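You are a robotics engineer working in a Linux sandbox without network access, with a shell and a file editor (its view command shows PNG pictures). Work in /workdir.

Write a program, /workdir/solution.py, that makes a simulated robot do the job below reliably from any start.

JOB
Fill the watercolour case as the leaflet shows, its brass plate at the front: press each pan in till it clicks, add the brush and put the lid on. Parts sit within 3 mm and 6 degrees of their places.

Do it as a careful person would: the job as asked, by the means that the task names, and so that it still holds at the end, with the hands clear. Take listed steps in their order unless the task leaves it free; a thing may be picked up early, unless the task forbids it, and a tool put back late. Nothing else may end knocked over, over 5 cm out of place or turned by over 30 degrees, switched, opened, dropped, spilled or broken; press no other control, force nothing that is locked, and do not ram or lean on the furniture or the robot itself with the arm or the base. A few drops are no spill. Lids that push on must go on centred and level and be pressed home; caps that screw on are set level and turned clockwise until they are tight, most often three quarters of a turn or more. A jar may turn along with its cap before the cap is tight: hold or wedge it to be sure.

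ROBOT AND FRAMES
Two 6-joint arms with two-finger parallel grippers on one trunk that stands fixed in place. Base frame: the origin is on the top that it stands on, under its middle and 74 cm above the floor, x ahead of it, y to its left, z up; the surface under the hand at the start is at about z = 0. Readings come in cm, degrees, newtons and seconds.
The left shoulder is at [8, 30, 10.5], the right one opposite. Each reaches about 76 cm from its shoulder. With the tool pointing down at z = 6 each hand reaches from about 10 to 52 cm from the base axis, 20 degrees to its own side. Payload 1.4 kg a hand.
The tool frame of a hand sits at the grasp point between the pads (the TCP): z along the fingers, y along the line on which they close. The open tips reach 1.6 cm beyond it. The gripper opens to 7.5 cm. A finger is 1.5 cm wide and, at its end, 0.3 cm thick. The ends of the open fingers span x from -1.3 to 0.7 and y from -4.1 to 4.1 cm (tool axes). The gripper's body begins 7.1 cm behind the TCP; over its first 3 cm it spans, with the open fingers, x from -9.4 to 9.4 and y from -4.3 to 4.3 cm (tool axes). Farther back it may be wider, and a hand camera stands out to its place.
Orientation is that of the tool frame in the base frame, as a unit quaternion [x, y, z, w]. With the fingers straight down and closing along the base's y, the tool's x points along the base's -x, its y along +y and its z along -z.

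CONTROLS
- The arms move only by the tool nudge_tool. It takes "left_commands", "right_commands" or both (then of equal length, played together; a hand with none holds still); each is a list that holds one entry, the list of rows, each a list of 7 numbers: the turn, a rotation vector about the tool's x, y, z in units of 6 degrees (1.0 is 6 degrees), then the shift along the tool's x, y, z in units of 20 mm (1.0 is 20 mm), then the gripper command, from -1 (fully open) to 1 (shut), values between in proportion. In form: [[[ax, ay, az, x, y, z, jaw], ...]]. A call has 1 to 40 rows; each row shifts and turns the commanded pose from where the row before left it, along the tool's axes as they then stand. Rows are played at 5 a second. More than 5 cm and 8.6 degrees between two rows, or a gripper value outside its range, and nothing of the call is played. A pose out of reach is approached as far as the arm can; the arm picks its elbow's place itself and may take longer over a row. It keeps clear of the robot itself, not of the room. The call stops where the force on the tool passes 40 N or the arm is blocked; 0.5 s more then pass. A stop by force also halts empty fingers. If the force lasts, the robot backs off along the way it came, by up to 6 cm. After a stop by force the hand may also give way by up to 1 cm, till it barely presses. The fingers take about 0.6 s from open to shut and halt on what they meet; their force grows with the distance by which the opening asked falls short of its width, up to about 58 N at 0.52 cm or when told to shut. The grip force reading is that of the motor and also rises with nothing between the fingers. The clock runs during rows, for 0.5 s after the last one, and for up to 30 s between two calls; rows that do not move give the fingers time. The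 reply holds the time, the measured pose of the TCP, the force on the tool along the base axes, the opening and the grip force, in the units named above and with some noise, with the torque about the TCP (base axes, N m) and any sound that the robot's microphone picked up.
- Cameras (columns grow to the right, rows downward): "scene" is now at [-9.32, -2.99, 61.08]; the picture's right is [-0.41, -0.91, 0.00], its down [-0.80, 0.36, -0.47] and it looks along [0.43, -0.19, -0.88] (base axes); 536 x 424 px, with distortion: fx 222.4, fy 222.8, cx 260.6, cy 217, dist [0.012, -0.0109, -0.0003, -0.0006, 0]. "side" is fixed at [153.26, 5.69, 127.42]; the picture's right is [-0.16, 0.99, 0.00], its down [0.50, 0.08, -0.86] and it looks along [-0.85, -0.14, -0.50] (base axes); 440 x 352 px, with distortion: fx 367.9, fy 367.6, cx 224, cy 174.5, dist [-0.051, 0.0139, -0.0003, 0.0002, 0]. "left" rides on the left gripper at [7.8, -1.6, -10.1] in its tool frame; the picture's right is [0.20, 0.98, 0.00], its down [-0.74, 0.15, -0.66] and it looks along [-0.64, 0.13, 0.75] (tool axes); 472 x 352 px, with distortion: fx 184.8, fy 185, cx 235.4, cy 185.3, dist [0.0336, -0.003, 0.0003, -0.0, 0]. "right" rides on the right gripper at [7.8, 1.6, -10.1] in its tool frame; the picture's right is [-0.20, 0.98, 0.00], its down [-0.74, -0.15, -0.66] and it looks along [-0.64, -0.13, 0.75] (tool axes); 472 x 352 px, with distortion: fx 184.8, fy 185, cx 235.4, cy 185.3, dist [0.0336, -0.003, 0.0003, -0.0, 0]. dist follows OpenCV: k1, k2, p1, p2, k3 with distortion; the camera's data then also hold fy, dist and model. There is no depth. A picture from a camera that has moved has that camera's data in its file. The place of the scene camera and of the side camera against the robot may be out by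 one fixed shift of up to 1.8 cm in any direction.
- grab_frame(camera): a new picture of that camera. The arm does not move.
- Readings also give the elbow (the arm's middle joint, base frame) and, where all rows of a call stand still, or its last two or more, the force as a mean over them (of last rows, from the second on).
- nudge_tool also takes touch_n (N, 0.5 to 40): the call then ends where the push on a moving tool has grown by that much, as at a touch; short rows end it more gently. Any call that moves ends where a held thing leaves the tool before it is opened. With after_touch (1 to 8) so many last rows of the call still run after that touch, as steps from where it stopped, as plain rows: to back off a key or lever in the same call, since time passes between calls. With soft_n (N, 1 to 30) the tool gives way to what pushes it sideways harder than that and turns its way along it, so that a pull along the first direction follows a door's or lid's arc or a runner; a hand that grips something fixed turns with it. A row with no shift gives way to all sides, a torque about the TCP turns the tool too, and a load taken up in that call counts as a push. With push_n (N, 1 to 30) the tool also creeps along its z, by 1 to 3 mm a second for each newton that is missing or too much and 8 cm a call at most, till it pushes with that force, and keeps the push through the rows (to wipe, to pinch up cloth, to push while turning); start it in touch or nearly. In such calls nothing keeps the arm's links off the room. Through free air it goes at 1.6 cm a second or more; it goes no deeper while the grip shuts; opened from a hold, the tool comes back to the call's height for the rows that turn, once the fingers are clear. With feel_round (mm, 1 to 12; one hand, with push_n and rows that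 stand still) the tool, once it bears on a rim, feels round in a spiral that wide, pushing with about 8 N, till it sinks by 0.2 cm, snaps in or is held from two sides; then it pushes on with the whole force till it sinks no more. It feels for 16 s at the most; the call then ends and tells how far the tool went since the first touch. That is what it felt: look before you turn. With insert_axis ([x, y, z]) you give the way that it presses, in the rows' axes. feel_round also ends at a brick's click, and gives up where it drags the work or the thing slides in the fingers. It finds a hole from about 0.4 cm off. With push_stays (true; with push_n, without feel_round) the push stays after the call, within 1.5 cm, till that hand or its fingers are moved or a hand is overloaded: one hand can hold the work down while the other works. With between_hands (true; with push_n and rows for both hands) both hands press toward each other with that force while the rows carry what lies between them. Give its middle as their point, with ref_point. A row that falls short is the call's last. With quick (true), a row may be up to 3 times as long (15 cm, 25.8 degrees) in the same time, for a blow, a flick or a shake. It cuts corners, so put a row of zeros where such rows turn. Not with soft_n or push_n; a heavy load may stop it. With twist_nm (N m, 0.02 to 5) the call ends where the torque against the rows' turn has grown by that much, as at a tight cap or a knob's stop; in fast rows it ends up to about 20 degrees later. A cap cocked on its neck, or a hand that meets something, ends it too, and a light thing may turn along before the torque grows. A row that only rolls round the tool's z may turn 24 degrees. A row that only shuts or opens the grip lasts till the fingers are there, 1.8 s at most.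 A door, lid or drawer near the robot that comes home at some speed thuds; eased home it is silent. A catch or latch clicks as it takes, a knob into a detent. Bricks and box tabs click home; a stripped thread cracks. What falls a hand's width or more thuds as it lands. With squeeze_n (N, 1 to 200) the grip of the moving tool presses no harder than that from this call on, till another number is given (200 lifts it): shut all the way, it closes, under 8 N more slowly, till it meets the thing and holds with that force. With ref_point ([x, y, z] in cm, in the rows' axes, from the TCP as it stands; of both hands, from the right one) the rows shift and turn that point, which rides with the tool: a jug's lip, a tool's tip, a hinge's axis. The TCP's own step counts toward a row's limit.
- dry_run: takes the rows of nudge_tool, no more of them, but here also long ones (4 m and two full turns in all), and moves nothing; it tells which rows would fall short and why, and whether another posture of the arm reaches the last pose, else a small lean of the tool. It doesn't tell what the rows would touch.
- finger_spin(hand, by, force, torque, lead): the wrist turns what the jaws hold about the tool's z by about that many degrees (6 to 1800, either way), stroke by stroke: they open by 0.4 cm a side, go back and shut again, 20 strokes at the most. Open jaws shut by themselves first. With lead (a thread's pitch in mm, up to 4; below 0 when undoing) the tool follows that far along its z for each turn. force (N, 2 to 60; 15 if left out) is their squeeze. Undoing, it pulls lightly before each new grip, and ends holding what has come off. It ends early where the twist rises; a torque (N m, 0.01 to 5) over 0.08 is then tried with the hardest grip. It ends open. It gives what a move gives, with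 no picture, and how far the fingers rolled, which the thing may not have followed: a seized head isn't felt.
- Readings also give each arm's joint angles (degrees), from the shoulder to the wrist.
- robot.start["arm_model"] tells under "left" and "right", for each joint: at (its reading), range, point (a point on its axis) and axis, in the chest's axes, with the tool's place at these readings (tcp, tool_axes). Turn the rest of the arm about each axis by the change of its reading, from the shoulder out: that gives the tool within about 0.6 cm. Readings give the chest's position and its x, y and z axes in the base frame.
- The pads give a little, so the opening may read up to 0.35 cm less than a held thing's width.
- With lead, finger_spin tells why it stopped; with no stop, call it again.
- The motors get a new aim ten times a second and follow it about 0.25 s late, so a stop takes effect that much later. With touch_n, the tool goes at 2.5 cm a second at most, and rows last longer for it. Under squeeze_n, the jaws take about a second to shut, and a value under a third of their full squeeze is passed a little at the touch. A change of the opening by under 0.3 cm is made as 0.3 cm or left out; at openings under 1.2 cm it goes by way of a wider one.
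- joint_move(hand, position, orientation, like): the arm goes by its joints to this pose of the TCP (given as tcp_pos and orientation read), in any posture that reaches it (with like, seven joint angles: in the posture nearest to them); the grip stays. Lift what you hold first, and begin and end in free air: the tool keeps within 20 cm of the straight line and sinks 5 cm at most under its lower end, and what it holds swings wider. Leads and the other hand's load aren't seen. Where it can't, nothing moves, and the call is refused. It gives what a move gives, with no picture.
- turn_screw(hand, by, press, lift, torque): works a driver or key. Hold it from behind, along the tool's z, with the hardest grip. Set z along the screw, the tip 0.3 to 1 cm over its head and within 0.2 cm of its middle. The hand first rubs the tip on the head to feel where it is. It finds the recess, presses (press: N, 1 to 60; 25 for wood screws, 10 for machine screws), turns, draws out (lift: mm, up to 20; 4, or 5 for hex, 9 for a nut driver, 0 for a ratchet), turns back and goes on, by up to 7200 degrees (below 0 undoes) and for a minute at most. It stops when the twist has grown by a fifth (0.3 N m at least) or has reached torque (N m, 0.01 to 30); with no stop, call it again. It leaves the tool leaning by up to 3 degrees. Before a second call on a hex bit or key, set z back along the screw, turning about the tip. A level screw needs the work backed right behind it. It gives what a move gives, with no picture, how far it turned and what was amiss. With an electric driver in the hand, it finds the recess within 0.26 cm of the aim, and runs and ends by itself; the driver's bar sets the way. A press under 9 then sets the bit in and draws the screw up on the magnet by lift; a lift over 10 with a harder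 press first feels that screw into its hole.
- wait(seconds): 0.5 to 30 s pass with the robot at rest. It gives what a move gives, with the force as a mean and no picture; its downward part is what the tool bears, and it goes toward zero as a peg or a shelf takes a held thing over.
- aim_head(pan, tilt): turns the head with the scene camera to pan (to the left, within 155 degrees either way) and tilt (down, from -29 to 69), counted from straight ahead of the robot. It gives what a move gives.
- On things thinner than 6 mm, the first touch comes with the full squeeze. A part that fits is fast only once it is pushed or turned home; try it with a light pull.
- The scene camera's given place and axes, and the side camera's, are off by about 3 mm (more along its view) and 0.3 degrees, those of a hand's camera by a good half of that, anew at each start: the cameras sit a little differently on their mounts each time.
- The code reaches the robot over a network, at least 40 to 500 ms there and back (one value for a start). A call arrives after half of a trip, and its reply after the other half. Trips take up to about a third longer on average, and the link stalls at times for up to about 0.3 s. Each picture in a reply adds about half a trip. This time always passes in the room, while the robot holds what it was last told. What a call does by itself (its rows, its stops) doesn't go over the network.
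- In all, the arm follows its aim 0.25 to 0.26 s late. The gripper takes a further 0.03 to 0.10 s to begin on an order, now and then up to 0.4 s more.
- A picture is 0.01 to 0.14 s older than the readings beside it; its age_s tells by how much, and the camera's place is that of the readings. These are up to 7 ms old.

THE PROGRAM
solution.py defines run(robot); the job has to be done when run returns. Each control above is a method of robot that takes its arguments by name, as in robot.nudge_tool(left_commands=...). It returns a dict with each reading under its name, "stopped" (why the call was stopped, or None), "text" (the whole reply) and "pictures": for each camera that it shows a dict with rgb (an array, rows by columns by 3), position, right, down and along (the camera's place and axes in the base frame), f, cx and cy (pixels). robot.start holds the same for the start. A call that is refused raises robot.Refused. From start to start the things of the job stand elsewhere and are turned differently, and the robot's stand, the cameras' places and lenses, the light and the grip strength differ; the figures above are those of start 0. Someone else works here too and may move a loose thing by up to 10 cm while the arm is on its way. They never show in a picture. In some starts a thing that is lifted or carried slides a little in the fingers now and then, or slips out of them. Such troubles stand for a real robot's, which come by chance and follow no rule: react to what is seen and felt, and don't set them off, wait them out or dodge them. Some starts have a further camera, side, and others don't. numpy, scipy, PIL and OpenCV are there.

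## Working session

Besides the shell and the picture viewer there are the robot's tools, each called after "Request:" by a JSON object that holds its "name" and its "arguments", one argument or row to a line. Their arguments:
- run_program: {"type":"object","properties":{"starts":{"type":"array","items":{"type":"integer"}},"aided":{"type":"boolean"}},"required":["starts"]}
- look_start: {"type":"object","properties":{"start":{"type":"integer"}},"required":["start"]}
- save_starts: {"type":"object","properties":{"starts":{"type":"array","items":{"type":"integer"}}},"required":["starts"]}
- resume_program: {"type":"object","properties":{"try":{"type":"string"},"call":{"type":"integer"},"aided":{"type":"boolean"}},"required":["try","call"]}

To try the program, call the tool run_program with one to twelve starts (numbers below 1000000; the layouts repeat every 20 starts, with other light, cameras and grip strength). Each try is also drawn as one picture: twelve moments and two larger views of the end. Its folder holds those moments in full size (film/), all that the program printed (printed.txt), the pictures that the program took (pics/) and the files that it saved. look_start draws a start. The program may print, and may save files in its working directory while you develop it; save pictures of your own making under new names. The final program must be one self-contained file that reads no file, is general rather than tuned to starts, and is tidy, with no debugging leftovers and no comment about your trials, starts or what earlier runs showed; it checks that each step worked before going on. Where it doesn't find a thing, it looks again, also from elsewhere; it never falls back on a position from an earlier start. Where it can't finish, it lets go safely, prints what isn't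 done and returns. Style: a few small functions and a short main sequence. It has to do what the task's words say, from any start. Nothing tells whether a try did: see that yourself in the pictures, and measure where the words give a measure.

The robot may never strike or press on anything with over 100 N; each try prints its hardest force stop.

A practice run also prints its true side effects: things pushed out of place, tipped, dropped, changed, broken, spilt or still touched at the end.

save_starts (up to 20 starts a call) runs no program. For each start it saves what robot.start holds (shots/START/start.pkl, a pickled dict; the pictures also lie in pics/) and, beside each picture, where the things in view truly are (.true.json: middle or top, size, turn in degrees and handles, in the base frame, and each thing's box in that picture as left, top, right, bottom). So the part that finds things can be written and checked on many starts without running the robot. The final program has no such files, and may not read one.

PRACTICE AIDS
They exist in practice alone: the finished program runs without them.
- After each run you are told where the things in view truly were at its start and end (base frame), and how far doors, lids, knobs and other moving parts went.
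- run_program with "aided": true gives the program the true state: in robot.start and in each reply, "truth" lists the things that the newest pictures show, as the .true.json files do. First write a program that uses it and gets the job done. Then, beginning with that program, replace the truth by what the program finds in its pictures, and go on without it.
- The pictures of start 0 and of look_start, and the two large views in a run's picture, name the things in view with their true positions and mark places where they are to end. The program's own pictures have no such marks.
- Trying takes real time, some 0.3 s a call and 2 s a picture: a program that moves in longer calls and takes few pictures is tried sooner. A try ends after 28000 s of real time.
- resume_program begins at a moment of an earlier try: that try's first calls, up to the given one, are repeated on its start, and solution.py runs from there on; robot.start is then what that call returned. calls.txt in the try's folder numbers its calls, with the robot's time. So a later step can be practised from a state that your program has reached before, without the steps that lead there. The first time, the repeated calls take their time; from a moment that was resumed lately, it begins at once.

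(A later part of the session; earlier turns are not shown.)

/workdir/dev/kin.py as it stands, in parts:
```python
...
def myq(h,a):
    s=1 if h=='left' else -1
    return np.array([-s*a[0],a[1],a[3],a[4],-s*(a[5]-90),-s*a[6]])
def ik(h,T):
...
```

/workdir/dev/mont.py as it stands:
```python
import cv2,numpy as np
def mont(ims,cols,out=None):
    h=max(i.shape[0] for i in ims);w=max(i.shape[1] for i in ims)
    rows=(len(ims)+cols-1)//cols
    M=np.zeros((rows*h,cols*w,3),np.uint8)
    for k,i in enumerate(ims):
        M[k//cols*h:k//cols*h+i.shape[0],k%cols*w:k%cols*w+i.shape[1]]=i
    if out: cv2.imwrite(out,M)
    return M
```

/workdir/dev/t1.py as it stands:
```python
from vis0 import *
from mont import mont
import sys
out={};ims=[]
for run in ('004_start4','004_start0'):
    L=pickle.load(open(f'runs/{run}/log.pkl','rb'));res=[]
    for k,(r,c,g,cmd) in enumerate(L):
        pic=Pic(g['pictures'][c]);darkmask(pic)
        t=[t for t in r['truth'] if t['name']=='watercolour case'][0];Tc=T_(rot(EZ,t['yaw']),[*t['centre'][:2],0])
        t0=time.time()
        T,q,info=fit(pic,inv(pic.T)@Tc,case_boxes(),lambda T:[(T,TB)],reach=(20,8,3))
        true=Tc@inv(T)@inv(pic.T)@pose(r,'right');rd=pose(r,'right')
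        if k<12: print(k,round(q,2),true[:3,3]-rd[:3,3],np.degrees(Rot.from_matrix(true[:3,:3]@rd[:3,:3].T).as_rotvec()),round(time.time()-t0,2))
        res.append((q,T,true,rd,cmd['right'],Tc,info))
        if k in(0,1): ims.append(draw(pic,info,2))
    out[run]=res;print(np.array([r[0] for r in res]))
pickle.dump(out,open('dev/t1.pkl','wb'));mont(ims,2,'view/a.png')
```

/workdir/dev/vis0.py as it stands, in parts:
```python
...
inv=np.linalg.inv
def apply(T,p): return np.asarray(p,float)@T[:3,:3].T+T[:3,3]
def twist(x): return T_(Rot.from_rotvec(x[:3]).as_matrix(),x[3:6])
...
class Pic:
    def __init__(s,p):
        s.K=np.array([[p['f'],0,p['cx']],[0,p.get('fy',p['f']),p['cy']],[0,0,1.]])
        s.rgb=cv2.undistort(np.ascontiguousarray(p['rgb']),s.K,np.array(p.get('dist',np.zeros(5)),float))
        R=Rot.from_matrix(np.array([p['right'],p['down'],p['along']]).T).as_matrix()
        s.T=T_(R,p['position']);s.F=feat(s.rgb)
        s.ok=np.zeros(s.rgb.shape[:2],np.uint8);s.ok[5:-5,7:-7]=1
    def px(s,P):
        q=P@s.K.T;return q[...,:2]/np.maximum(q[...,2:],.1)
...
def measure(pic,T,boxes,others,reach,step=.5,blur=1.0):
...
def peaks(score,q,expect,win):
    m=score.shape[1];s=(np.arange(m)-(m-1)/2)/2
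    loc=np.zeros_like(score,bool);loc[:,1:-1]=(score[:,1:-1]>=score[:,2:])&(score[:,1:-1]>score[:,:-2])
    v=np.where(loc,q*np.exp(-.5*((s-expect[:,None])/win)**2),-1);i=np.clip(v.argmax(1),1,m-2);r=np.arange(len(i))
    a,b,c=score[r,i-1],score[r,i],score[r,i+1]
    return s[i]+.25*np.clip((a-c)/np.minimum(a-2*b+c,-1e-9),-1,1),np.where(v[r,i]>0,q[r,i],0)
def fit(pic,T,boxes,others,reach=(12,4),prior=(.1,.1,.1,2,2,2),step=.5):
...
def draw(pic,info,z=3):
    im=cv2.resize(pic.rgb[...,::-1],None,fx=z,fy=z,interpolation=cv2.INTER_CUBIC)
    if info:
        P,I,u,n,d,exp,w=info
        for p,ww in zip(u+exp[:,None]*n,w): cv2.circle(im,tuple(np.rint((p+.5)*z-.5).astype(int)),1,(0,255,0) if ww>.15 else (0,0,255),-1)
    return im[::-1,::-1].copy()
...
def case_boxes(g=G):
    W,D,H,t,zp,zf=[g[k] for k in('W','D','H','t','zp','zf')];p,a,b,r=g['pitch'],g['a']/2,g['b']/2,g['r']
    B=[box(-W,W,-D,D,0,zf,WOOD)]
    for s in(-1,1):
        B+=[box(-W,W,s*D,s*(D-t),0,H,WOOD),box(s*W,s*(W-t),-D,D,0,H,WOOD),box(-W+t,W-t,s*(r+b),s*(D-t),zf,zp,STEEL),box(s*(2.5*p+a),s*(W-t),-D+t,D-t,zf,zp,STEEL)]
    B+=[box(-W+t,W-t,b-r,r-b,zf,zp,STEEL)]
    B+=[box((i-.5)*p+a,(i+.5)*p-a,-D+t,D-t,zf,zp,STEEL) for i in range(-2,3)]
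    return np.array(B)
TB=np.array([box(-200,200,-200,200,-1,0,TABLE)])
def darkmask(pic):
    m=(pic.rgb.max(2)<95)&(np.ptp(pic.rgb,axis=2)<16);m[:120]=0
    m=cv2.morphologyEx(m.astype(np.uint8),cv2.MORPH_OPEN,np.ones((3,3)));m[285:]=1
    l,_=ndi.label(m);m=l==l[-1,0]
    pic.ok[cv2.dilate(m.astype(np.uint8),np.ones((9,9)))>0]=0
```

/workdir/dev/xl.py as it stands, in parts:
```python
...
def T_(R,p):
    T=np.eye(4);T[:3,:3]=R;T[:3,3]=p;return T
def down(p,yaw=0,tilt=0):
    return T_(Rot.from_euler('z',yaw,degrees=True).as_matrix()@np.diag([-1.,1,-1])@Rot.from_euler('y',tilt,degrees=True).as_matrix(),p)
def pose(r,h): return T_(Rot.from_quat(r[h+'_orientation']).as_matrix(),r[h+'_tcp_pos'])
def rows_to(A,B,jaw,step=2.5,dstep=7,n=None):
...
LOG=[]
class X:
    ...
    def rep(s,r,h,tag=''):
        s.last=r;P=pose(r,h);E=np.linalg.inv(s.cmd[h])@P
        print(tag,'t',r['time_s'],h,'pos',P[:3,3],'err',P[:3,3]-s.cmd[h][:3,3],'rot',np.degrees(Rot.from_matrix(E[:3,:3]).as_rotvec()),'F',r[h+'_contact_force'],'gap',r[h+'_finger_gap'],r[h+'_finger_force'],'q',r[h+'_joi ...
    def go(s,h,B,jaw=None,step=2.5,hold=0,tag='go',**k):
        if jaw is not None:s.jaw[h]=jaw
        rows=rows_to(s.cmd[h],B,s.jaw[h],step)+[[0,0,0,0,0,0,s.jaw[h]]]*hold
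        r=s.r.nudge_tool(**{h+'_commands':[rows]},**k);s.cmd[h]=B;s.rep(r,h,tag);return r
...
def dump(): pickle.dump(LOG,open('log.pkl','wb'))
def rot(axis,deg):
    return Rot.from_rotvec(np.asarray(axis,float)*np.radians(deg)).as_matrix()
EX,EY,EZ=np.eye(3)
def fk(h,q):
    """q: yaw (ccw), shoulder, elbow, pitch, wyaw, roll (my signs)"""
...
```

View /workdir/view/a.png

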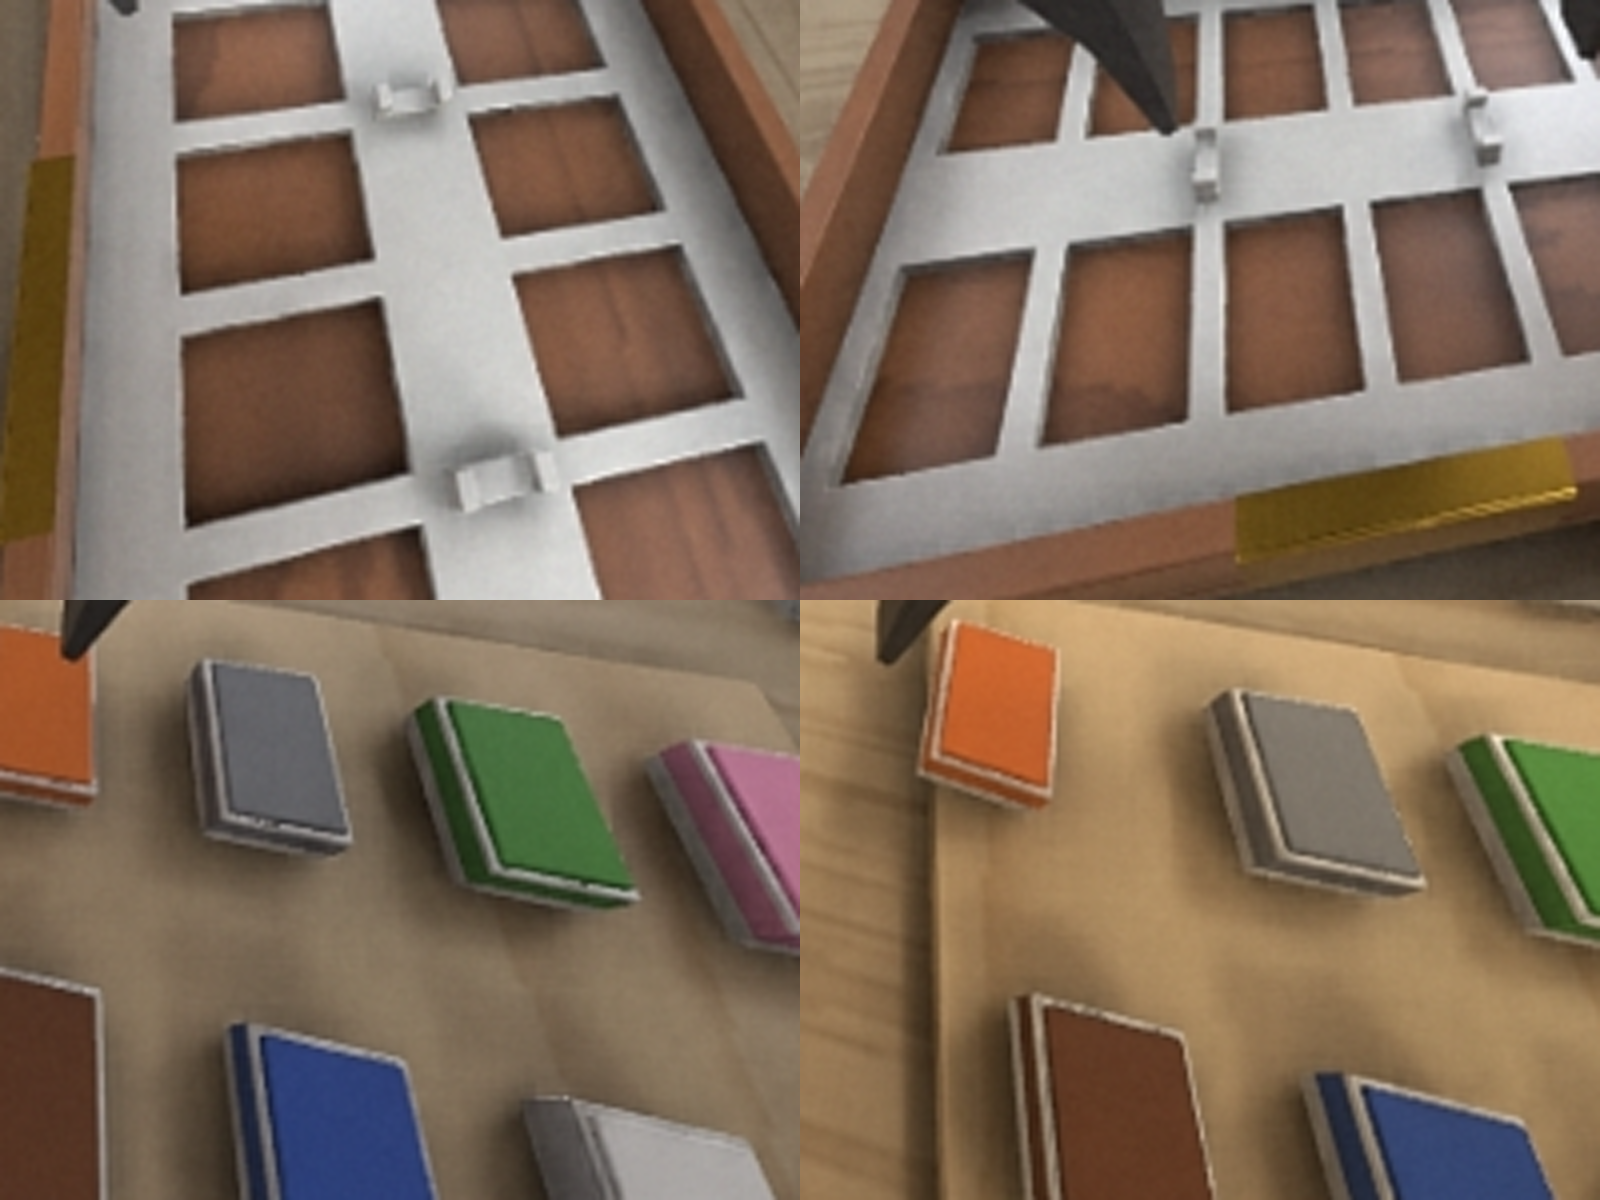

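```bash
cd /workdir; python3 dev/t1.py
```

```text
0 0.64 [ 0.19  0.43 -0.04] [-1.54 -2.62  3.27] 0.08
1 0.56 [0.33 0.6  0.08] [-1.94 -2.27  3.66] 0.09
2 0.41 [ 0.22  0.15 -0.21] [-1.59 -1.91  3.09] 0.11
3 0.42 [ 0.16  0.19 -0.2 ] [-1.66 -1.91  3.14] 0.11
4 0.42 [ 0.21  0.15 -0.19] [-1.6  -1.96  3.07] 0.11
5 0.43 [ 0.19  0.21 -0.21] [-1.66 -1.94  3.1 ] 0.11
6 0.4 [ 0.18  0.22 -0.21] [-1.65 -1.93  3.11] 0.1
7 0.61 [-0.17  0.37 -0.12] [-1.39 -2.31  3.69] 0.09
8 0.6 [ 0.31  0.46 -0.02] [-2.14 -2.08  3.31] 0.1
9 0.64 [0.31 0.51 0.06] [-1.95 -2.01  3.48] 0.09
10 0.63 [0.26 0.46 0.03] [-2.04 -2.15  3.4 ] 0.08
11 0.61 [0.25 0.42 0.06] [-2.02 -2.21  3.35] 0.08
[0.64 0.56 0.41 0.42 0.42 0.43 0.4  0.61 0.6  0.64 0.63 0.61 0.53 0.53 0.54 0.61 0.56 0.56 0.56 0.46 0.49 0.58 0.61 0.61 0.64 0.61 0.6  0.6  0.44 0.54 0.62 0.61 0.61 0.62 0.57 0.58 0.65 0.59 0.6
 0.6  0.6  0.59 0.64 0.68 0.64 0.65 0.66 0.6  0.66 0.49 0.62 0.63 0.66 0.54 0.64 0.5  0.65 0.54 0.45 0.46 0.45 0.44 0.45 0.58 0.56 0.58 0.54 0.56 0.53 0.52]
0 0.5 [ 0.05 -0.15  0.11] [-0.97 -2.56 -2.21] 0.1
1 0.56 [0.26 0.03 0.1 ] [-0.47 -1.58 -2.46] 0.08
2 0.49 [0.38 0.   0.05] [-0.05 -1.57 -2.49] 0.1
3 0.47 [0.32 0.07 0.07] [-0.1  -1.57 -2.39] 0.09
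4 0.46 [0.34 0.07 0.06] [-0.1  -1.51 -2.44] 0.09
5 0.49 [0.35 0.08 0.05] [-0.12 -1.49 -2.44] 0.09
6 0.47 [0.33 0.06 0.08] [-0.19 -1.47 -2.48] 0.09
7 0.5 [-0.08  0.31  0.1 ] [-0.4  -1.27 -1.95] 0.09
8 0.47 [0.09 0.02 0.07] [ 0.91 -1.32 -2.17] 0.07
9 0.64 [-0.02 -0.3   0.31] [ 0.25 -2.15 -1.96] 0.09
10 0.64 [-0.05 -0.25  0.34] [ 0.06 -2.07 -1.95] 0.09
11 0.64 [-0.01 -0.35  0.31] [ 0.17 -2.05 -2.16] 0.09
[0.5  0.56 0.49 0.47 0.46 0.49 0.47 0.5  0.47 0.64 0.64 0.64 0.64 0.6  0.29 0.53 0.54 0.54 0.56 0.56 0.55 0.51 0.44 0.48 0.49 0.44 0.46 0.46 0.54 0.51 0.52 0.54 0.53 0.51 0.52 0.47 0.54 0.47 0.47
 0.47 0.47 0.46 0.46 0.46 0.54 0.55 0.52 0.53 0.47 0.48 0.5  0.49 0.52 0.49 0.49 0.5  0.54 0.5  0.5  0.51 0.52 0.52 0.5  0.54 0.45 0.4  0.41 0.43 0.41 0.41]
```

View /workdir/view/a.png

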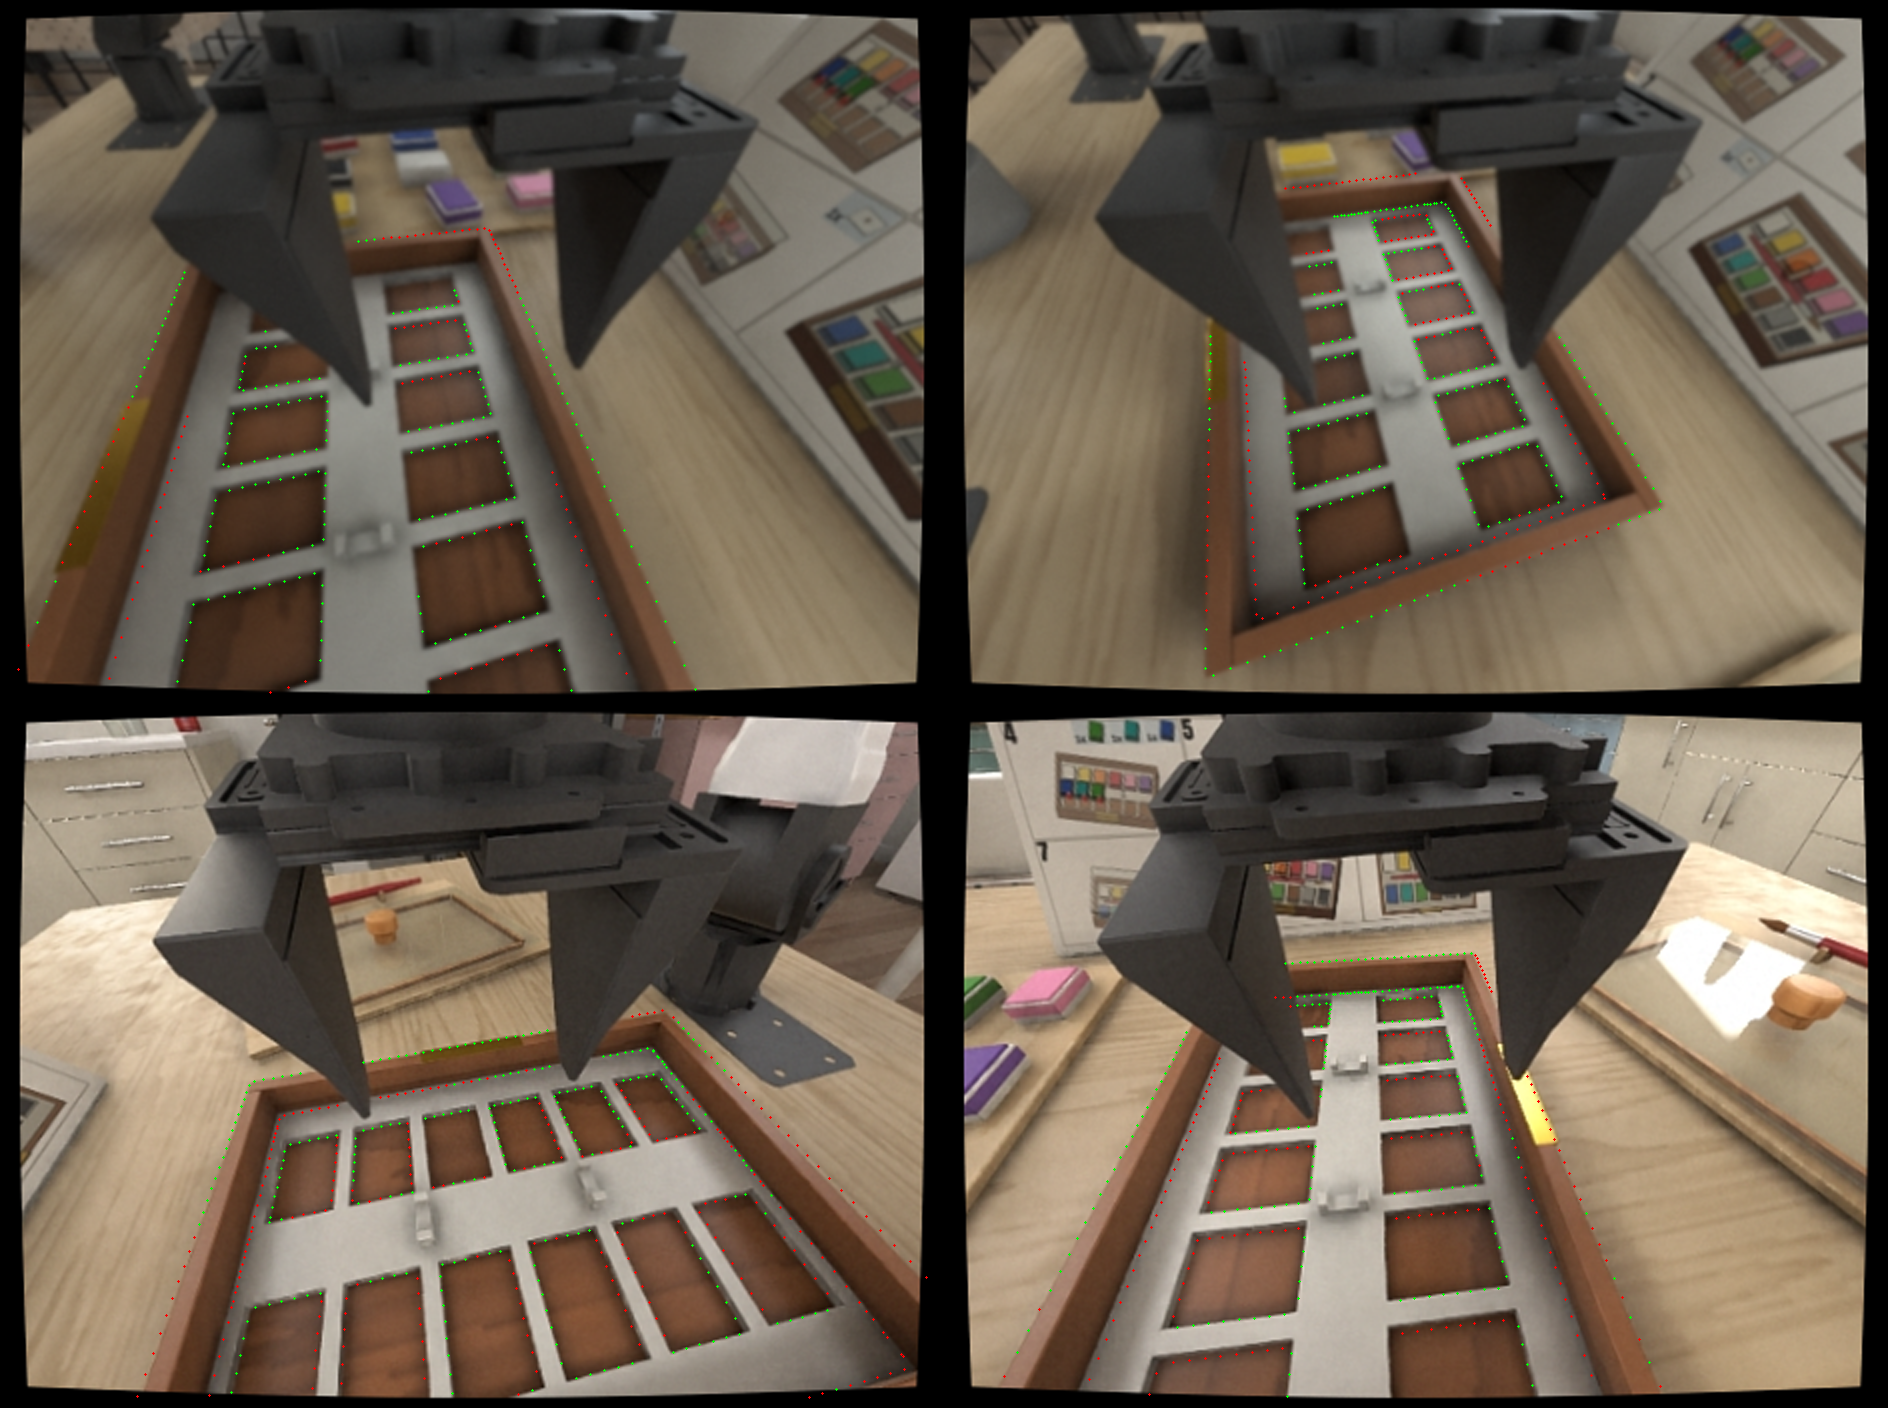

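```bash
cd /workdir; sed -i 's/s.ok=np.zeros(s.rgb.shape\[:2\],np.uint8);s.ok\[5:-5,7:-7\]=1/s.ok=cv2.erode(cv2.undistort(np.ones(s.rgb.shape[:2],np.uint8),s.K,np.array(p.get("dist",np.zeros(5)),float)),np.ones((11,11)),borderValue=0)/' dev/vis0.py
cat >> dev/vis0.py <<'E'
def refine_geometry(items,make,g,keys,iters=5,reach=(6,3),prior=(.1,.1,.1,2,2,2),step=.5):
    """items: list of [pic,T,others]"""
    g=dict(g)
    for it in range(iters):
        H=np.eye(len(keys))*1.;b=np.zeros(len(keys));qs=[]
        for item in items:
            pic,T,oth=item;B=make(g)
            T,q,info=fit(pic,T,B,oth,reach=reach,prior=prior,step=step);item[1]=T;qs.append(q)
            if info is None: continue
            P,I,u,n,d,exp,w=info
            P,I,u,n,score,qq=measure(pic,T,B,oth(T),5,step)
            win=2.5 if it<iters-2 else 1.
            d,w=peaks(score,qq,np.zeros(len(P)),win*1.5);w=np.clip(w-.2,0,1)/(1+(d/win)**2)**2
            pr=lambda T,P:((pic.px(apply(T,P))-u)*n).sum(1)
            Jp=np.stack([pr(T@twist(e),P)*1e4 for e in np.eye(6)*1e-4],1)
            Jg=[]
            for k in keys:
                dB=make({**g,k:g[k]+1e-3})-B;dP=np.zeros_like(P);r=np.arange(len(P))
                i,j=(I[:,1]+1)%3,(I[:,1]+2)%3
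                dP[r,i]=dB[I[:,0],i+I[:,2]];dP[r,j]=dB[I[:,0],j+I[:,3]]
                Jg.append(pr(T,P+dP)*1e3)
            Jg=np.array(Jg).T;W=w[:,None]
            A=inv(Jp.T@(W*Jp)+np.diag(1/np.array(prior)**2));C=Jg.T@(W*Jp)
            H+=Jg.T@(W*Jg)-C@A@C.T;b+=Jg.T@(w*d)-C@A@(Jp.T@(w*d))
        for k,v in zip(keys,np.linalg.solve(H,b)): g[k]+=v
        print(it,round(np.mean(qs),3),{k:round(float(g[k]),3) for k in keys})
    return g
E
cat > dev/t2.py <<'E'
from vis0 import *
from mont import mont
O=pickle.load(open('dev/t1.pkl','rb'));ims=[]
for run in O:
    L=pickle.load(open(f'runs/{run}/log.pkl','rb'));items=[]
    for k in range(0,70,2):
        pic=Pic(L[k][2]['pictures']['right']);darkmask(pic);items.append([pic,O[run][k][1],lambda T:[(T,TB)]])
    g=refine_geometry(items,case_boxes,{**G,'t':.8,'zp':1.3,'zf':.8},['t','zp','zf','pitch','a','b','r','D'],7)
    for k in (0,13):
        pic,T,o=items[k];ims.append(draw(pic,fit(pic,T,case_boxes(g),o,(3,))[2],2))
mont(ims,2,'view/a.png')
E
python3 dev/t2.py
```

```text
0 0.535 {'t': 0.801, 'zp': 1.56, 'zf': 1.194, 'pitch': 3.798, 'a': 2.992, 'b': 4.399, 'r': 3.803, 'D': 8.79}
1 0.74 {'t': 0.811, 'zp': 1.66, 'zf': 1.328, 'pitch': 3.798, 'a': 2.992, 'b': 4.404, 'r': 3.803, 'D': 8.805}
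2 0.769 {'t': 0.816, 'zp': 1.688, 'zf': 1.369, 'pitch': 3.798, 'a': 2.991, 'b': 4.405, 'r': 3.803, 'D': 8.813}
3 0.767 {'t': 0.818, 'zp': 1.698, 'zf': 1.384, 'pitch': 3.798, 'a': 2.991, 'b': 4.406, 'r': 3.803, 'D': 8.817}
4 0.767 {'t': 0.82, 'zp': 1.702, 'zf': 1.391, 'pitch': 3.798, 'a': 2.991, 'b': 4.406, 'r': 3.803, 'D': 8.818}
5 0.767 {'t': 0.805, 'zp': 1.668, 'zf': 1.366, 'pitch': 3.799, 'a': 2.989, 'b': 4.404, 'r': 3.806, 'D': 8.806}
6 0.768 {'t': 0.8, 'zp': 1.655, 'zf': 1.359, 'pitch': 3.8, 'a': 2.99, 'b': 4.403, 'r': 3.807, 'D': 8.802}
0 0.494 {'t': 0.808, 'zp': 1.565, 'zf': 1.204, 'pitch': 3.798, 'a': 3.087, 'b': 4.474, 'r': 3.796, 'D': 8.78}
1 0.804 {'t': 0.806, 'zp': 1.588, 'zf': 1.288, 'pitch': 3.798, 'a': 3.088, 'b': 4.466, 'r': 3.793, 'D': 8.781}
2 0.799 {'t': 0.805, 'zp': 1.588, 'zf': 1.325, 'pitch': 3.798, 'a': 3.087, 'b': 4.46, 'r': 3.792, 'D': 8.78}
3 0.791 {'t': 0.804, 'zp': 1.587, 'zf': 1.347, 'pitch': 3.799, 'a': 3.086, 'b': 4.456, 'r': 3.791, 'D': 8.78}
4 0.789 {'t': 0.803, 'zp': 1.585, 'zf': 1.361, 'pitch': 3.799, 'a': 3.085, 'b': 4.454, 'r': 3.791, 'D': 8.78}
5 0.786 {'t': 0.799, 'zp': 1.572, 'zf': 1.371, 'pitch': 3.801, 'a': 3.082, 'b': 4.456, 'r': 3.796, 'D': 8.781}
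6 0.784 {'t': 0.798, 'zp': 1.568, 'zf': 1.392, 'pitch': 3.802, 'a': 3.079, 'b': 4.456, 'r': 3.798, 'D': 8.782}
```

```bash
cd /workdir; sed -i 's/^G=dict.*/G=dict(H=3.7,t=.8,zp=1.6,zf=1.3,pitch=3.8,a=3.05,b=4.45,r=3.8,W=12.5,D=8.8)/' dev/vis0.py
cat > dev/t3.py <<'E'
from vis0 import *
O=pickle.load(open('dev/t1.pkl','rb'));out={}
for run in O:
    L=pickle.load(open(f'runs/{run}/log.pkl','rb'));R=[]
    for k,(r,c,g,cmd) in enumerate(L):
        pic=Pic(g['pictures'][c]);darkmask(pic);Tc=O[run][k][5]
        T,q,info=fit(pic,O[run][k][1],case_boxes(),lambda T:[(T,TB)],reach=(6,3,3))
        rd=pose(r,'right');true=Tc@inv(T)@inv(pic.T)@rd
        R.append((rd,true,cmd['right'],myq('right',r['right_joint angles'])))
    out[run]=R
    for k in range(0,22):
        rd,true,cmd,q=R[k];print(k,'q',np.round(q),'true-rd',ik('right',true)-ik('right',rd),'rd-cmd',q-ik('right',cmd))
pickle.dump(out,open('dev/t3.pkl','wb'))
E
python3 dev/t3.py
```

```text
0 q [ 32.  13. 102.  65.  -1. -56.] true-rd [ 1.93 -0.48  1.05 -1.72  2.53 -1.42] rd-cmd [-0.23  0.82 -0.69  0.72  0.08  0.5 ]
1 q [ 29.   0. 114.  69.   4. -55.] true-rd [ 2.84 -1.    1.11 -1.71  2.79 -0.63] rd-cmd [ 0.24  0.66 -1.03  0.11 -0.23 -0.62]
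2 q [ 34.   0. 114.  62.   2.  29.] true-rd [ 2.31 -0.21  0.5  -1.31  2.94 -0.91] rd-cmd [-0.25 -0.31  0.46  0.49  0.16 -0.47]
3 q [ 34.   1. 114.  62.   2.  29.] true-rd [ 2.44 -0.27  0.54 -1.29  2.97 -0.82] rd-cmd [-0.02 -0.37  0.72  0.49  0.07 -0.24]
4 q [ 34.   1. 114.  62.   2.  29.] true-rd [ 2.31 -0.29  0.55 -1.35  2.96 -0.88] rd-cmd [-0.26 -0.42  0.68  0.47  0.15 -0.58]
5 q [ 34.   1. 114.  62.   2.  29.] true-rd [ 2.42 -0.21  0.51 -1.34  2.96 -0.81] rd-cmd [-0.14  0.69 -0.55  0.5   0.06 -0.36]
6 q [ 34.   1. 116.  60.   2.  29.] true-rd [ 2.46 -0.17  0.47 -1.32  2.96 -0.8 ] rd-cmd [-0.14  0.22 -0.5   0.61  0.06 -0.36]
7 q [ 22.   6. 104.  72.   4. 110.] true-rd [ 2.1  -0.78  0.97 -1.61  2.45 -1.58] rd-cmd [ 0.27 -0.66  0.71 -0.54 -0.17 -0.46]
8 q [ 27.   0. 110.  69.  -0. -63.] true-rd [ 2.31 -0.88  1.11 -1.63  2.75 -0.85] rd-cmd [-0.17  0.51 -0.34  0.48  0.33  0.7 ]
9 q [ 28.   1. 113.  69.   5. -57.] true-rd [ 2.51 -0.92  1.13 -1.6   2.63 -0.78] rd-cmd [-0.12 -0.51 -0.53  0.68 -0.38 -0.22]
10 q [ 28.   1. 113.  69.   5. -58.] true-rd [ 2.62 -1.22  1.53 -1.88  2.83 -0.54] rd-cmd [ 0.08 -0.48 -0.15  0.69 -0.39 -0.12]
11 q [ 29.   2. 113.  69.   5. -57.] true-rd [ 2.52 -1.2   1.45 -1.77  2.79 -0.63] rd-cmd [-0.19 -0.6   0.18  0.55 -0.37 -0.39]
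12 q [ 28.   2. 114.  69.   5. -58.] true-rd [ 2.51 -0.94  1.24 -1.62  2.74 -0.73] rd-cmd [ 0.05  0.58 -0.54  0.61 -0.39 -0.15]
13 q [ 28.   2. 116.  67.   5. -57.] true-rd [ 2.48 -0.97  1.25 -1.6   2.72 -0.79] rd-cmd [ 0.05  0.1  -0.47  0.73 -0.39 -0.05]
14 q [ 16.   2. 114.  66.   6.  96.] true-rd [ 1.88 -0.42  0.69 -1.24  2.24 -1.64] rd-cmd [ 0.29  0.29  0.82 -0.04 -0.03 -0.4 ]
15 q [ 44.  14.  96.  70.   0. -41.] true-rd [ 2.4  -0.66  1.29 -2.13  3.06 -0.75] rd-cmd [-0.03 -0.45  0.92 -0.5   0.44  0.68]
16 q [ 26.  -2. 116.  69.   3. -57.] true-rd [ 2.77 -0.78  0.84 -1.34  2.68 -0.74] rd-cmd [ 0.71  0.76 -0.62  0.53 -0.24  0.76]
17 q [ 26.  -2. 116.  68.   3. -58.] true-rd [ 2.72 -0.95  1.08 -1.38  2.67 -0.81] rd-cmd [ 0.61  0.17 -0.04  0.45 -0.25  0.65]
18 q [ 26.  -2. 116.  68.   3. -58.] true-rd [ 2.67 -1.04  1.16 -1.47  2.71 -0.78] rd-cmd [ 0.3  -0.03  0.14  0.44 -0.24  0.35]
19 q [ 26.  -2. 116.  68.   3. -58.] true-rd [ 2.82 -0.83  0.96 -1.31  2.73 -0.68] rd-cmd [ 0.43  0.55 -0.38  0.41 -0.25  0.47]
20 q [ 25.  -2. 118.  66.   3. -58.] true-rd [ 2.76 -1.14  1.31 -1.51  2.7  -0.69] rd-cmd [ 0.23  0.21 -0.38  0.54 -0.25  0.27]
21 q [ 33.  10. 105.  67.   6. 114.] true-rd [ 1.84 -0.83  1.24 -2.07  2.4  -1.45] rd-cmd [ 0.07 -0.59  1.06 -0.46 -0.15  0.04]
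0 q [ 21.  -5. 116.  73.   6. 112.] true-rd [ 0.48 -1.54  0.78 -0.58  1.2   2.94] rd-cmd [-0.25  0.49 -0.48  0.5  -0.27 -0.44]
1 q [ 24.  -5. 119.  62.   2.  20.] true-rd [ 0.48 -1.32  0.61 -0.65  1.5   2.91] rd-cmd [-0.24 -0.29 -0.23  0.27  0.55  0.32]
2 q [ 40.  -1. 115.  67.  -2.  51.] true-rd [ 0.53 -1.17  0.65 -0.85  1.58  3.  ] rd-cmd [-0.23 -0.61  0.9  -0.54  0.33 -0.59]
3 q [ 39.  -0. 115.  67.  -2.  51.] true-rd [ 0.7  -1.18  0.6  -0.79  1.55  3.08] rd-cmd [-0.06 -0.54  0.84 -0.54  0.32 -0.31]
4 q [ 40.  -0. 115.  67.  -2.  51.] true-rd [ 0.64 -1.1   0.61 -0.83  1.57  3.09] rd-cmd [-0.29 -0.52  0.81 -0.53  0.33 -0.64]
5 q [ 40.  -0. 115.  67.  -2.  51.] true-rd [ 0.67 -1.01  0.54 -0.81  1.59  3.12] rd-cmd [-0.18  0.61 -0.3  -0.54  0.33 -0.53]
6 q [ 39.  -0. 117.  65.  -2.  51.] true-rd [ 0.69 -1.08  0.56 -0.71  1.63  3.09] rd-cmd [-0.28  0.16 -0.28  0.18  0.33 -0.53]
7 q [ 33.  11.  98.  70.  -1. -57.] true-rd [ 1.06 -1.13  0.84 -1.16  1.31  3.28] rd-cmd [ 0.29 -0.67  0.84 -0.53 -0.01  0.76]
8 q [ 29.  11. 104.  60.   3.  26.] true-rd [ 0.65 -1.18  0.82 -0.82  1.12  2.72] rd-cmd [ 0.34  0.37  0.02  0.13 -0.17 -0.28]
9 q [ 18.   9. 103.  66.  -4. 113.] true-rd [ 0.62 -1.38  1.07 -0.93  1.54  2.71] rd-cmd [ 0.15  0.49  0.74 -0.74  0.55 -0.33]
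10 q [ 18.   9. 103.  66.  -4. 113.] true-rd [ 0.73 -1.41  1.   -0.82  1.59  2.79] rd-cmd [ 0.06  0.07  0.52 -0.42  0.55 -0.12]
11 q [ 18.   9. 103.  66.  -4. 113.] true-rd [ 0.56 -1.44  1.1  -0.89  1.55  2.82] rd-cmd [-0.09 -0.05  0.67 -0.41  0.54 -0.27]
12 q [ 18.   9. 103.  66.  -4. 113.] true-rd [ 0.7  -1.39  1.03 -0.85  1.58  2.8 ] rd-cmd [ 0.18  0.62 -0.38 -0.37  0.56  0.21]
13 q [ 18.   9. 105.  65.  -4. 113.] true-rd [ 0.68 -1.49  1.08 -0.85  1.51  2.74] rd-cmd [ 0.18  0.28 -0.19  0.47  0.56  0.11]
14 q [ 42.  -5. 121.  59.   4.  40.] true-rd [ 0.6  -1.22  0.57 -0.56  1.28  3.06] rd-cmd [-0.11  0.38 -0.16  0.29 -0.23  0.59]
15 q [ 28. -10. 121.  61.   5.  34.] true-rd [ 0.68 -1.43  0.61 -0.53  1.26  2.88] rd-cmd [ 0.08  0.09  0.26 -0.74 -0.42  0.  ]
16 q [ 26.  -0. 114.  68.  -1.  31.] true-rd [ 0.71 -1.32  0.7  -0.9   1.47  2.84] rd-cmd [ 0.13 -0.65  1.02 -0.76  0.19  0.16]
17 q [ 26.   0. 113.  68.  -1.  31.] true-rd [ 0.71 -1.31  0.69 -0.89  1.48  2.85] rd-cmd [ 0.12 -0.64  1.12 -0.77  0.18  0.25]
18 q [ 26.   0. 113.  68.  -1.  31.] true-rd [ 0.52 -1.36  0.76 -0.94  1.45  2.78] rd-cmd [-0.16 -0.63  1.11 -0.76  0.19 -0.13]
19 q [ 26.   0. 113.  68.  -1.  31.] true-rd [ 0.64 -1.21  0.6  -0.87  1.43  2.8 ] rd-cmd [ 0.03  0.43  0.04 -0.76  0.18  0.06]
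20 q [ 26.   0. 115.  66.  -1.  31.] true-rd [ 0.61 -1.25  0.63 -0.78  1.44  2.79] rd-cmd [ 0.13  0.03 -0.17  0.15  0.18  0.16]
21 q [25. 13. 99. 61.  3. 28.] true-rd [ 0.6  -1.21  0.84 -0.83  1.12  2.73] rd-cmd [-0.07 -0.82  0.96  0.28 -0.53  0.11]
```

```bash
cd /workdir; cat > dev/x2.py <<'E'
from scipy.optimize import least_squares
def okq(q): return np.isfinite(q).all() and q[3]<83 and abs(q[5])<114 and q[2]>18
class Y(X):
    def __init__(s,robot):
        super().__init__(robot);s.off={'left':np.zeros(6),'right':np.zeros(6)}
    def rd(s,h,T): return fk(h,ik(h,T)-s.off[h])
    def true(s,h): return fk(h,ik(h,pose(s.last,h))+s.off[h])
    def jgo(s,h,B,tag='jgo'):
        B=s.rd(h,B);qa,qb=ik(h,s.cmd[h]),ik(h,B);n=int(max(1,np.ceil(np.abs(qb-qa).max()/6)));rows=[];A=s.cmd[h]
        for i in range(1,n+1):
            C=fk(h,qa+(qb-qa)*i/n);rows+=rows_to(A,C,s.jaw[h],4,8);A=C
        for i in range(0,len(rows),40): r=s.r.nudge_tool(**{h+'_commands':[rows[i:i+40]]})
        s.cmd[h]=B;s.rep(r,h,tag);return r
    def fine(s,h,B,n=3):
        band=np.array([.22,.55,.7,.5,.3,.5]);qt=ik(h,B)-s.off[h]
        for i in range(n):
            q=ik(h,pose(s.last,h));qc=ik(h,s.cmd[h]);d=qt-q
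            lag=qc-q
            new=np.where(np.abs(d)<.06,qc,np.where((lag*np.sign(d)>band*.7),qc+d,qt+np.sign(d)*band))
            s.go(h,fk(h,new),hold=1,tag='fine');print('   miss',s.true(h)[:3,3]-B[:3,3],ik(h,pose(s.last,h))-qt)
    def look(s,h,tag=''):
        g=s.pic(h,(tag,s.last,s.true(h)));p=Pic(g['pictures'][h]);darkmask(p)
        p.mount=inv(pose(s.last,h))@p.T;p.T=s.true(h)@p.mount;return p
def tpose(t,z): return T_(rot(EZ,t['yaw']),[*t['centre'][:2],z])
def calib(x,Tc,h='right'):
    obs=[]
    for yaw,dx in((0,0),(70,3),(-50,-2)):
        x.jgo(h,down(Tc[:3,3]+[dx+2,0,9],yaw));p=x.look(h,'cal')
        T,q,_=fit(p,inv(p.T)@Tc,case_boxes(),lambda T:[(T,TB)],reach=(20,8,3))
        obs.append((ik(h,pose(x.last,h)),Tc@inv(T)@inv(p.mount)))
        def res(o): return np.concatenate([np.r_[(fk(h,q+o)-T)[:3,3]/.2,(fk(h,q+o)-T)[:3,:3].ravel()/.01] for q,T in obs]+[o/2])
        x.off[h]=least_squares(res,np.zeros(6)).x;print('off',q,x.off[h])
E
cat > dev/e3.py <<'E'
def run(robot):
    import sys
    sys.stdout=open('out.txt','w')
    x=Y(robot);tr={t['name']:t for t in robot.start['truth']};h='right'
    Tc=tpose(tr['watercolour case'],0);calib(x,Tc)
    t=tr['yellow watercolour pan'];p=np.array(t['centre']);yaw=(t['yaw']%180)
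    x.jgo(h,down(p+[0,0,6],yaw));x.jaw[h]=-.6;x.fine(h,down(p+[0,0,5],yaw),2);x.look(h,'hover')
    G=down([p[0],p[1],.9+.9+1.6],yaw)
    x.go(h,x.rd(h,G),step=1);x.fine(h,G);x.look(h,'at')
    x.go(h,x.cmd[h],jaw=1,hold=1,squeeze_n=25);x.look(h,'grip')
    x.go(h,x.rd(h,down(p+[0,0,6],yaw)));x.look(h,'lift')
    x.jgo(h,down([24,-4,12],90,-35));x.look(h,'high')
    x.jgo('left',down([24,12,8],-90,-40));x.look('left','other')
    x.jgo(h,down([24,0,12],90,-60));x.look(h,'high');x.look('left','other')
    x.jgo(h,down([24,0,12],10,0));x.look(h,'high');x.look('left','other')
    x.jgo('left',down([30,25,11],0,0))
    S=apply(Tc,[-1.5*3.8,3.8,0]);yaw=tr['watercolour case']['yaw']%180
    x.jgo(h,down(S+[0,0,9],yaw))
    B=down(S+[0,0,1.6+.5+2.5],yaw);x.go(h,x.rd(h,B),step=1);x.fine(h,B);pic=x.look(h,'pre')
    T,q,_=fit(pic,inv(pic.T)@Tc,case_boxes(),lambda T:[(T,TB)],reach=(8,3));Tc2=pic.T@T;print(q,inv(Tc)@Tc2)
    B=Tc2@inv(Tc)@B;x.fine(h,B);x.look(h,'pre2')
    for i in range(7):
        C=x.cmd[h].copy();C[2,3]-=.3
        r=x.go(h,C,hold=2);print(x.true(h)[:3,3]-S,r['text'].split('\n')[-2:],set(r)-set(robot.start));x.look(h,'push');print([t for t in LOG[-1][2]['truth'] if 'yellow' in t['name'] or 'watercolour case'==t['name']])
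    r=x.go(h,x.cmd[h],hold=10,push_n=20);print(r['text']);x.look(h,'pushed');print([t for t in LOG[-1][2]['truth'] if 'yellow' in t['name'] or 'watercolour case'==t['name']])
    x.cmd[h]=pose(r,h)
    x.go(h,x.cmd[h],jaw=-.45,hold=2);x.look(h,'open')
    x.go(h,x.cmd[h]@T_(np.eye(3),[0,0,-5]));x.look(h,'up')
    dump()
E
cat > dev/mk.sh <<'E'
(cat dev/xl.py; tail -n +2 dev/vis0.py; cat dev/x2.py dev/$1.py) > solution.py
E
sh dev/mk.sh e3
```

```text
(no output)
```

Request:
{"name": "run_program", "arguments": {
  "starts": [10],
  "aided": true
}}

```text
start 10: the program ran to its end; ended at 84 s after 60 calls; force stops 0; side effects: none; picture: runs/005_start10/film.png
truly, at the start (base frame, cm): watercolour case middle [31.8, -16.6, 1.9], turned -94.0 degrees; round watercolour brush middle [30.8, -55.2, 2.2], turned -91.0 degrees; clear case lid middle [30.9, -42.5, 2.7], turned -1.0 degrees; teal watercolour pan middle [25.9, 23.9, 1.9], turned -89.0 degrees; red watercolour pan middle [26.0, 17.9, 1.9], turned -89.0 degrees; black watercolour pan middle [26.1, 11.9, 1.9], turned -89.0 degrees; yellow watercolour pan middle [26.3, 5.9, 1.9], turned -89.0 degrees; brown watercolour pan middle [34.3, 24.1, 1.9], turned -89.0 degrees; blue watercolour pan middle [34.5, 18.1, 1.9], turned -89.0 degrees; white watercolour pan middle [34.6, 12.1, 1.9], turned -89.0 degrees; purple watercolour pan middle [34.8, 6.1, 1.9], turned -89.0 degrees; orange watercolour pan middle [42.8, 24.3, 1.9], turned -89.0 degrees; grey watercolour pan middle [43.0, 18.3, 1.9], turned -89.0 degrees; green watercolour pan middle [43.1, 12.3, 1.9], turned -89.0 degrees; pink watercolour pan middle [43.3, 6.3, 1.9], turned -89.0 degrees; paint pan board middle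 [34.6, 15.1, 0.5], turned -89.0 degrees
truly, at the end (base frame, cm): watercolour case middle [31.8, -16.6, 1.9], turned -94.0 degrees; round watercolour brush middle [30.8, -55.2, 2.2], turned -91.0 degrees; clear case lid middle [30.9, -42.5, 2.7], turned -1.0 degrees; teal watercolour pan middle [25.9, 23.9, 1.9], turned -89.0 degrees; red watercolour pan middle [26.0, 17.9, 1.9], turned -89.0 degrees; black watercolour pan middle [26.1, 11.9, 1.9], turned -89.0 degrees; yellow watercolour pan middle [36.1, -11.0, 2.4], turned -93.0 degrees; brown watercolour pan middle [34.3, 24.1, 1.9], turned -89.0 degrees; blue watercolour pan middle [34.5, 18.1, 1.9], turned -89.0 degrees; white watercolour pan middle [34.6, 12.1, 1.9], turned -89.0 degrees; purple watercolour pan middle [34.8, 6.1, 1.9], turned -89.0 degrees; orange watercolour pan middle [42.8, 24.3, 1.9], turned -89.0 degrees; grey watercolour pan middle [43.0, 18.3, 1.9], turned -89.0 degrees; green watercolour pan middle [43.1, 12.3, 1.9], turned -89.0 degrees; pink watercolour pan middle [43.3, 6.3, 1.9], turned -89.0 degrees; paint pan board middle [34.6, 15.1, 0.5], turned -89.0 degrees
```

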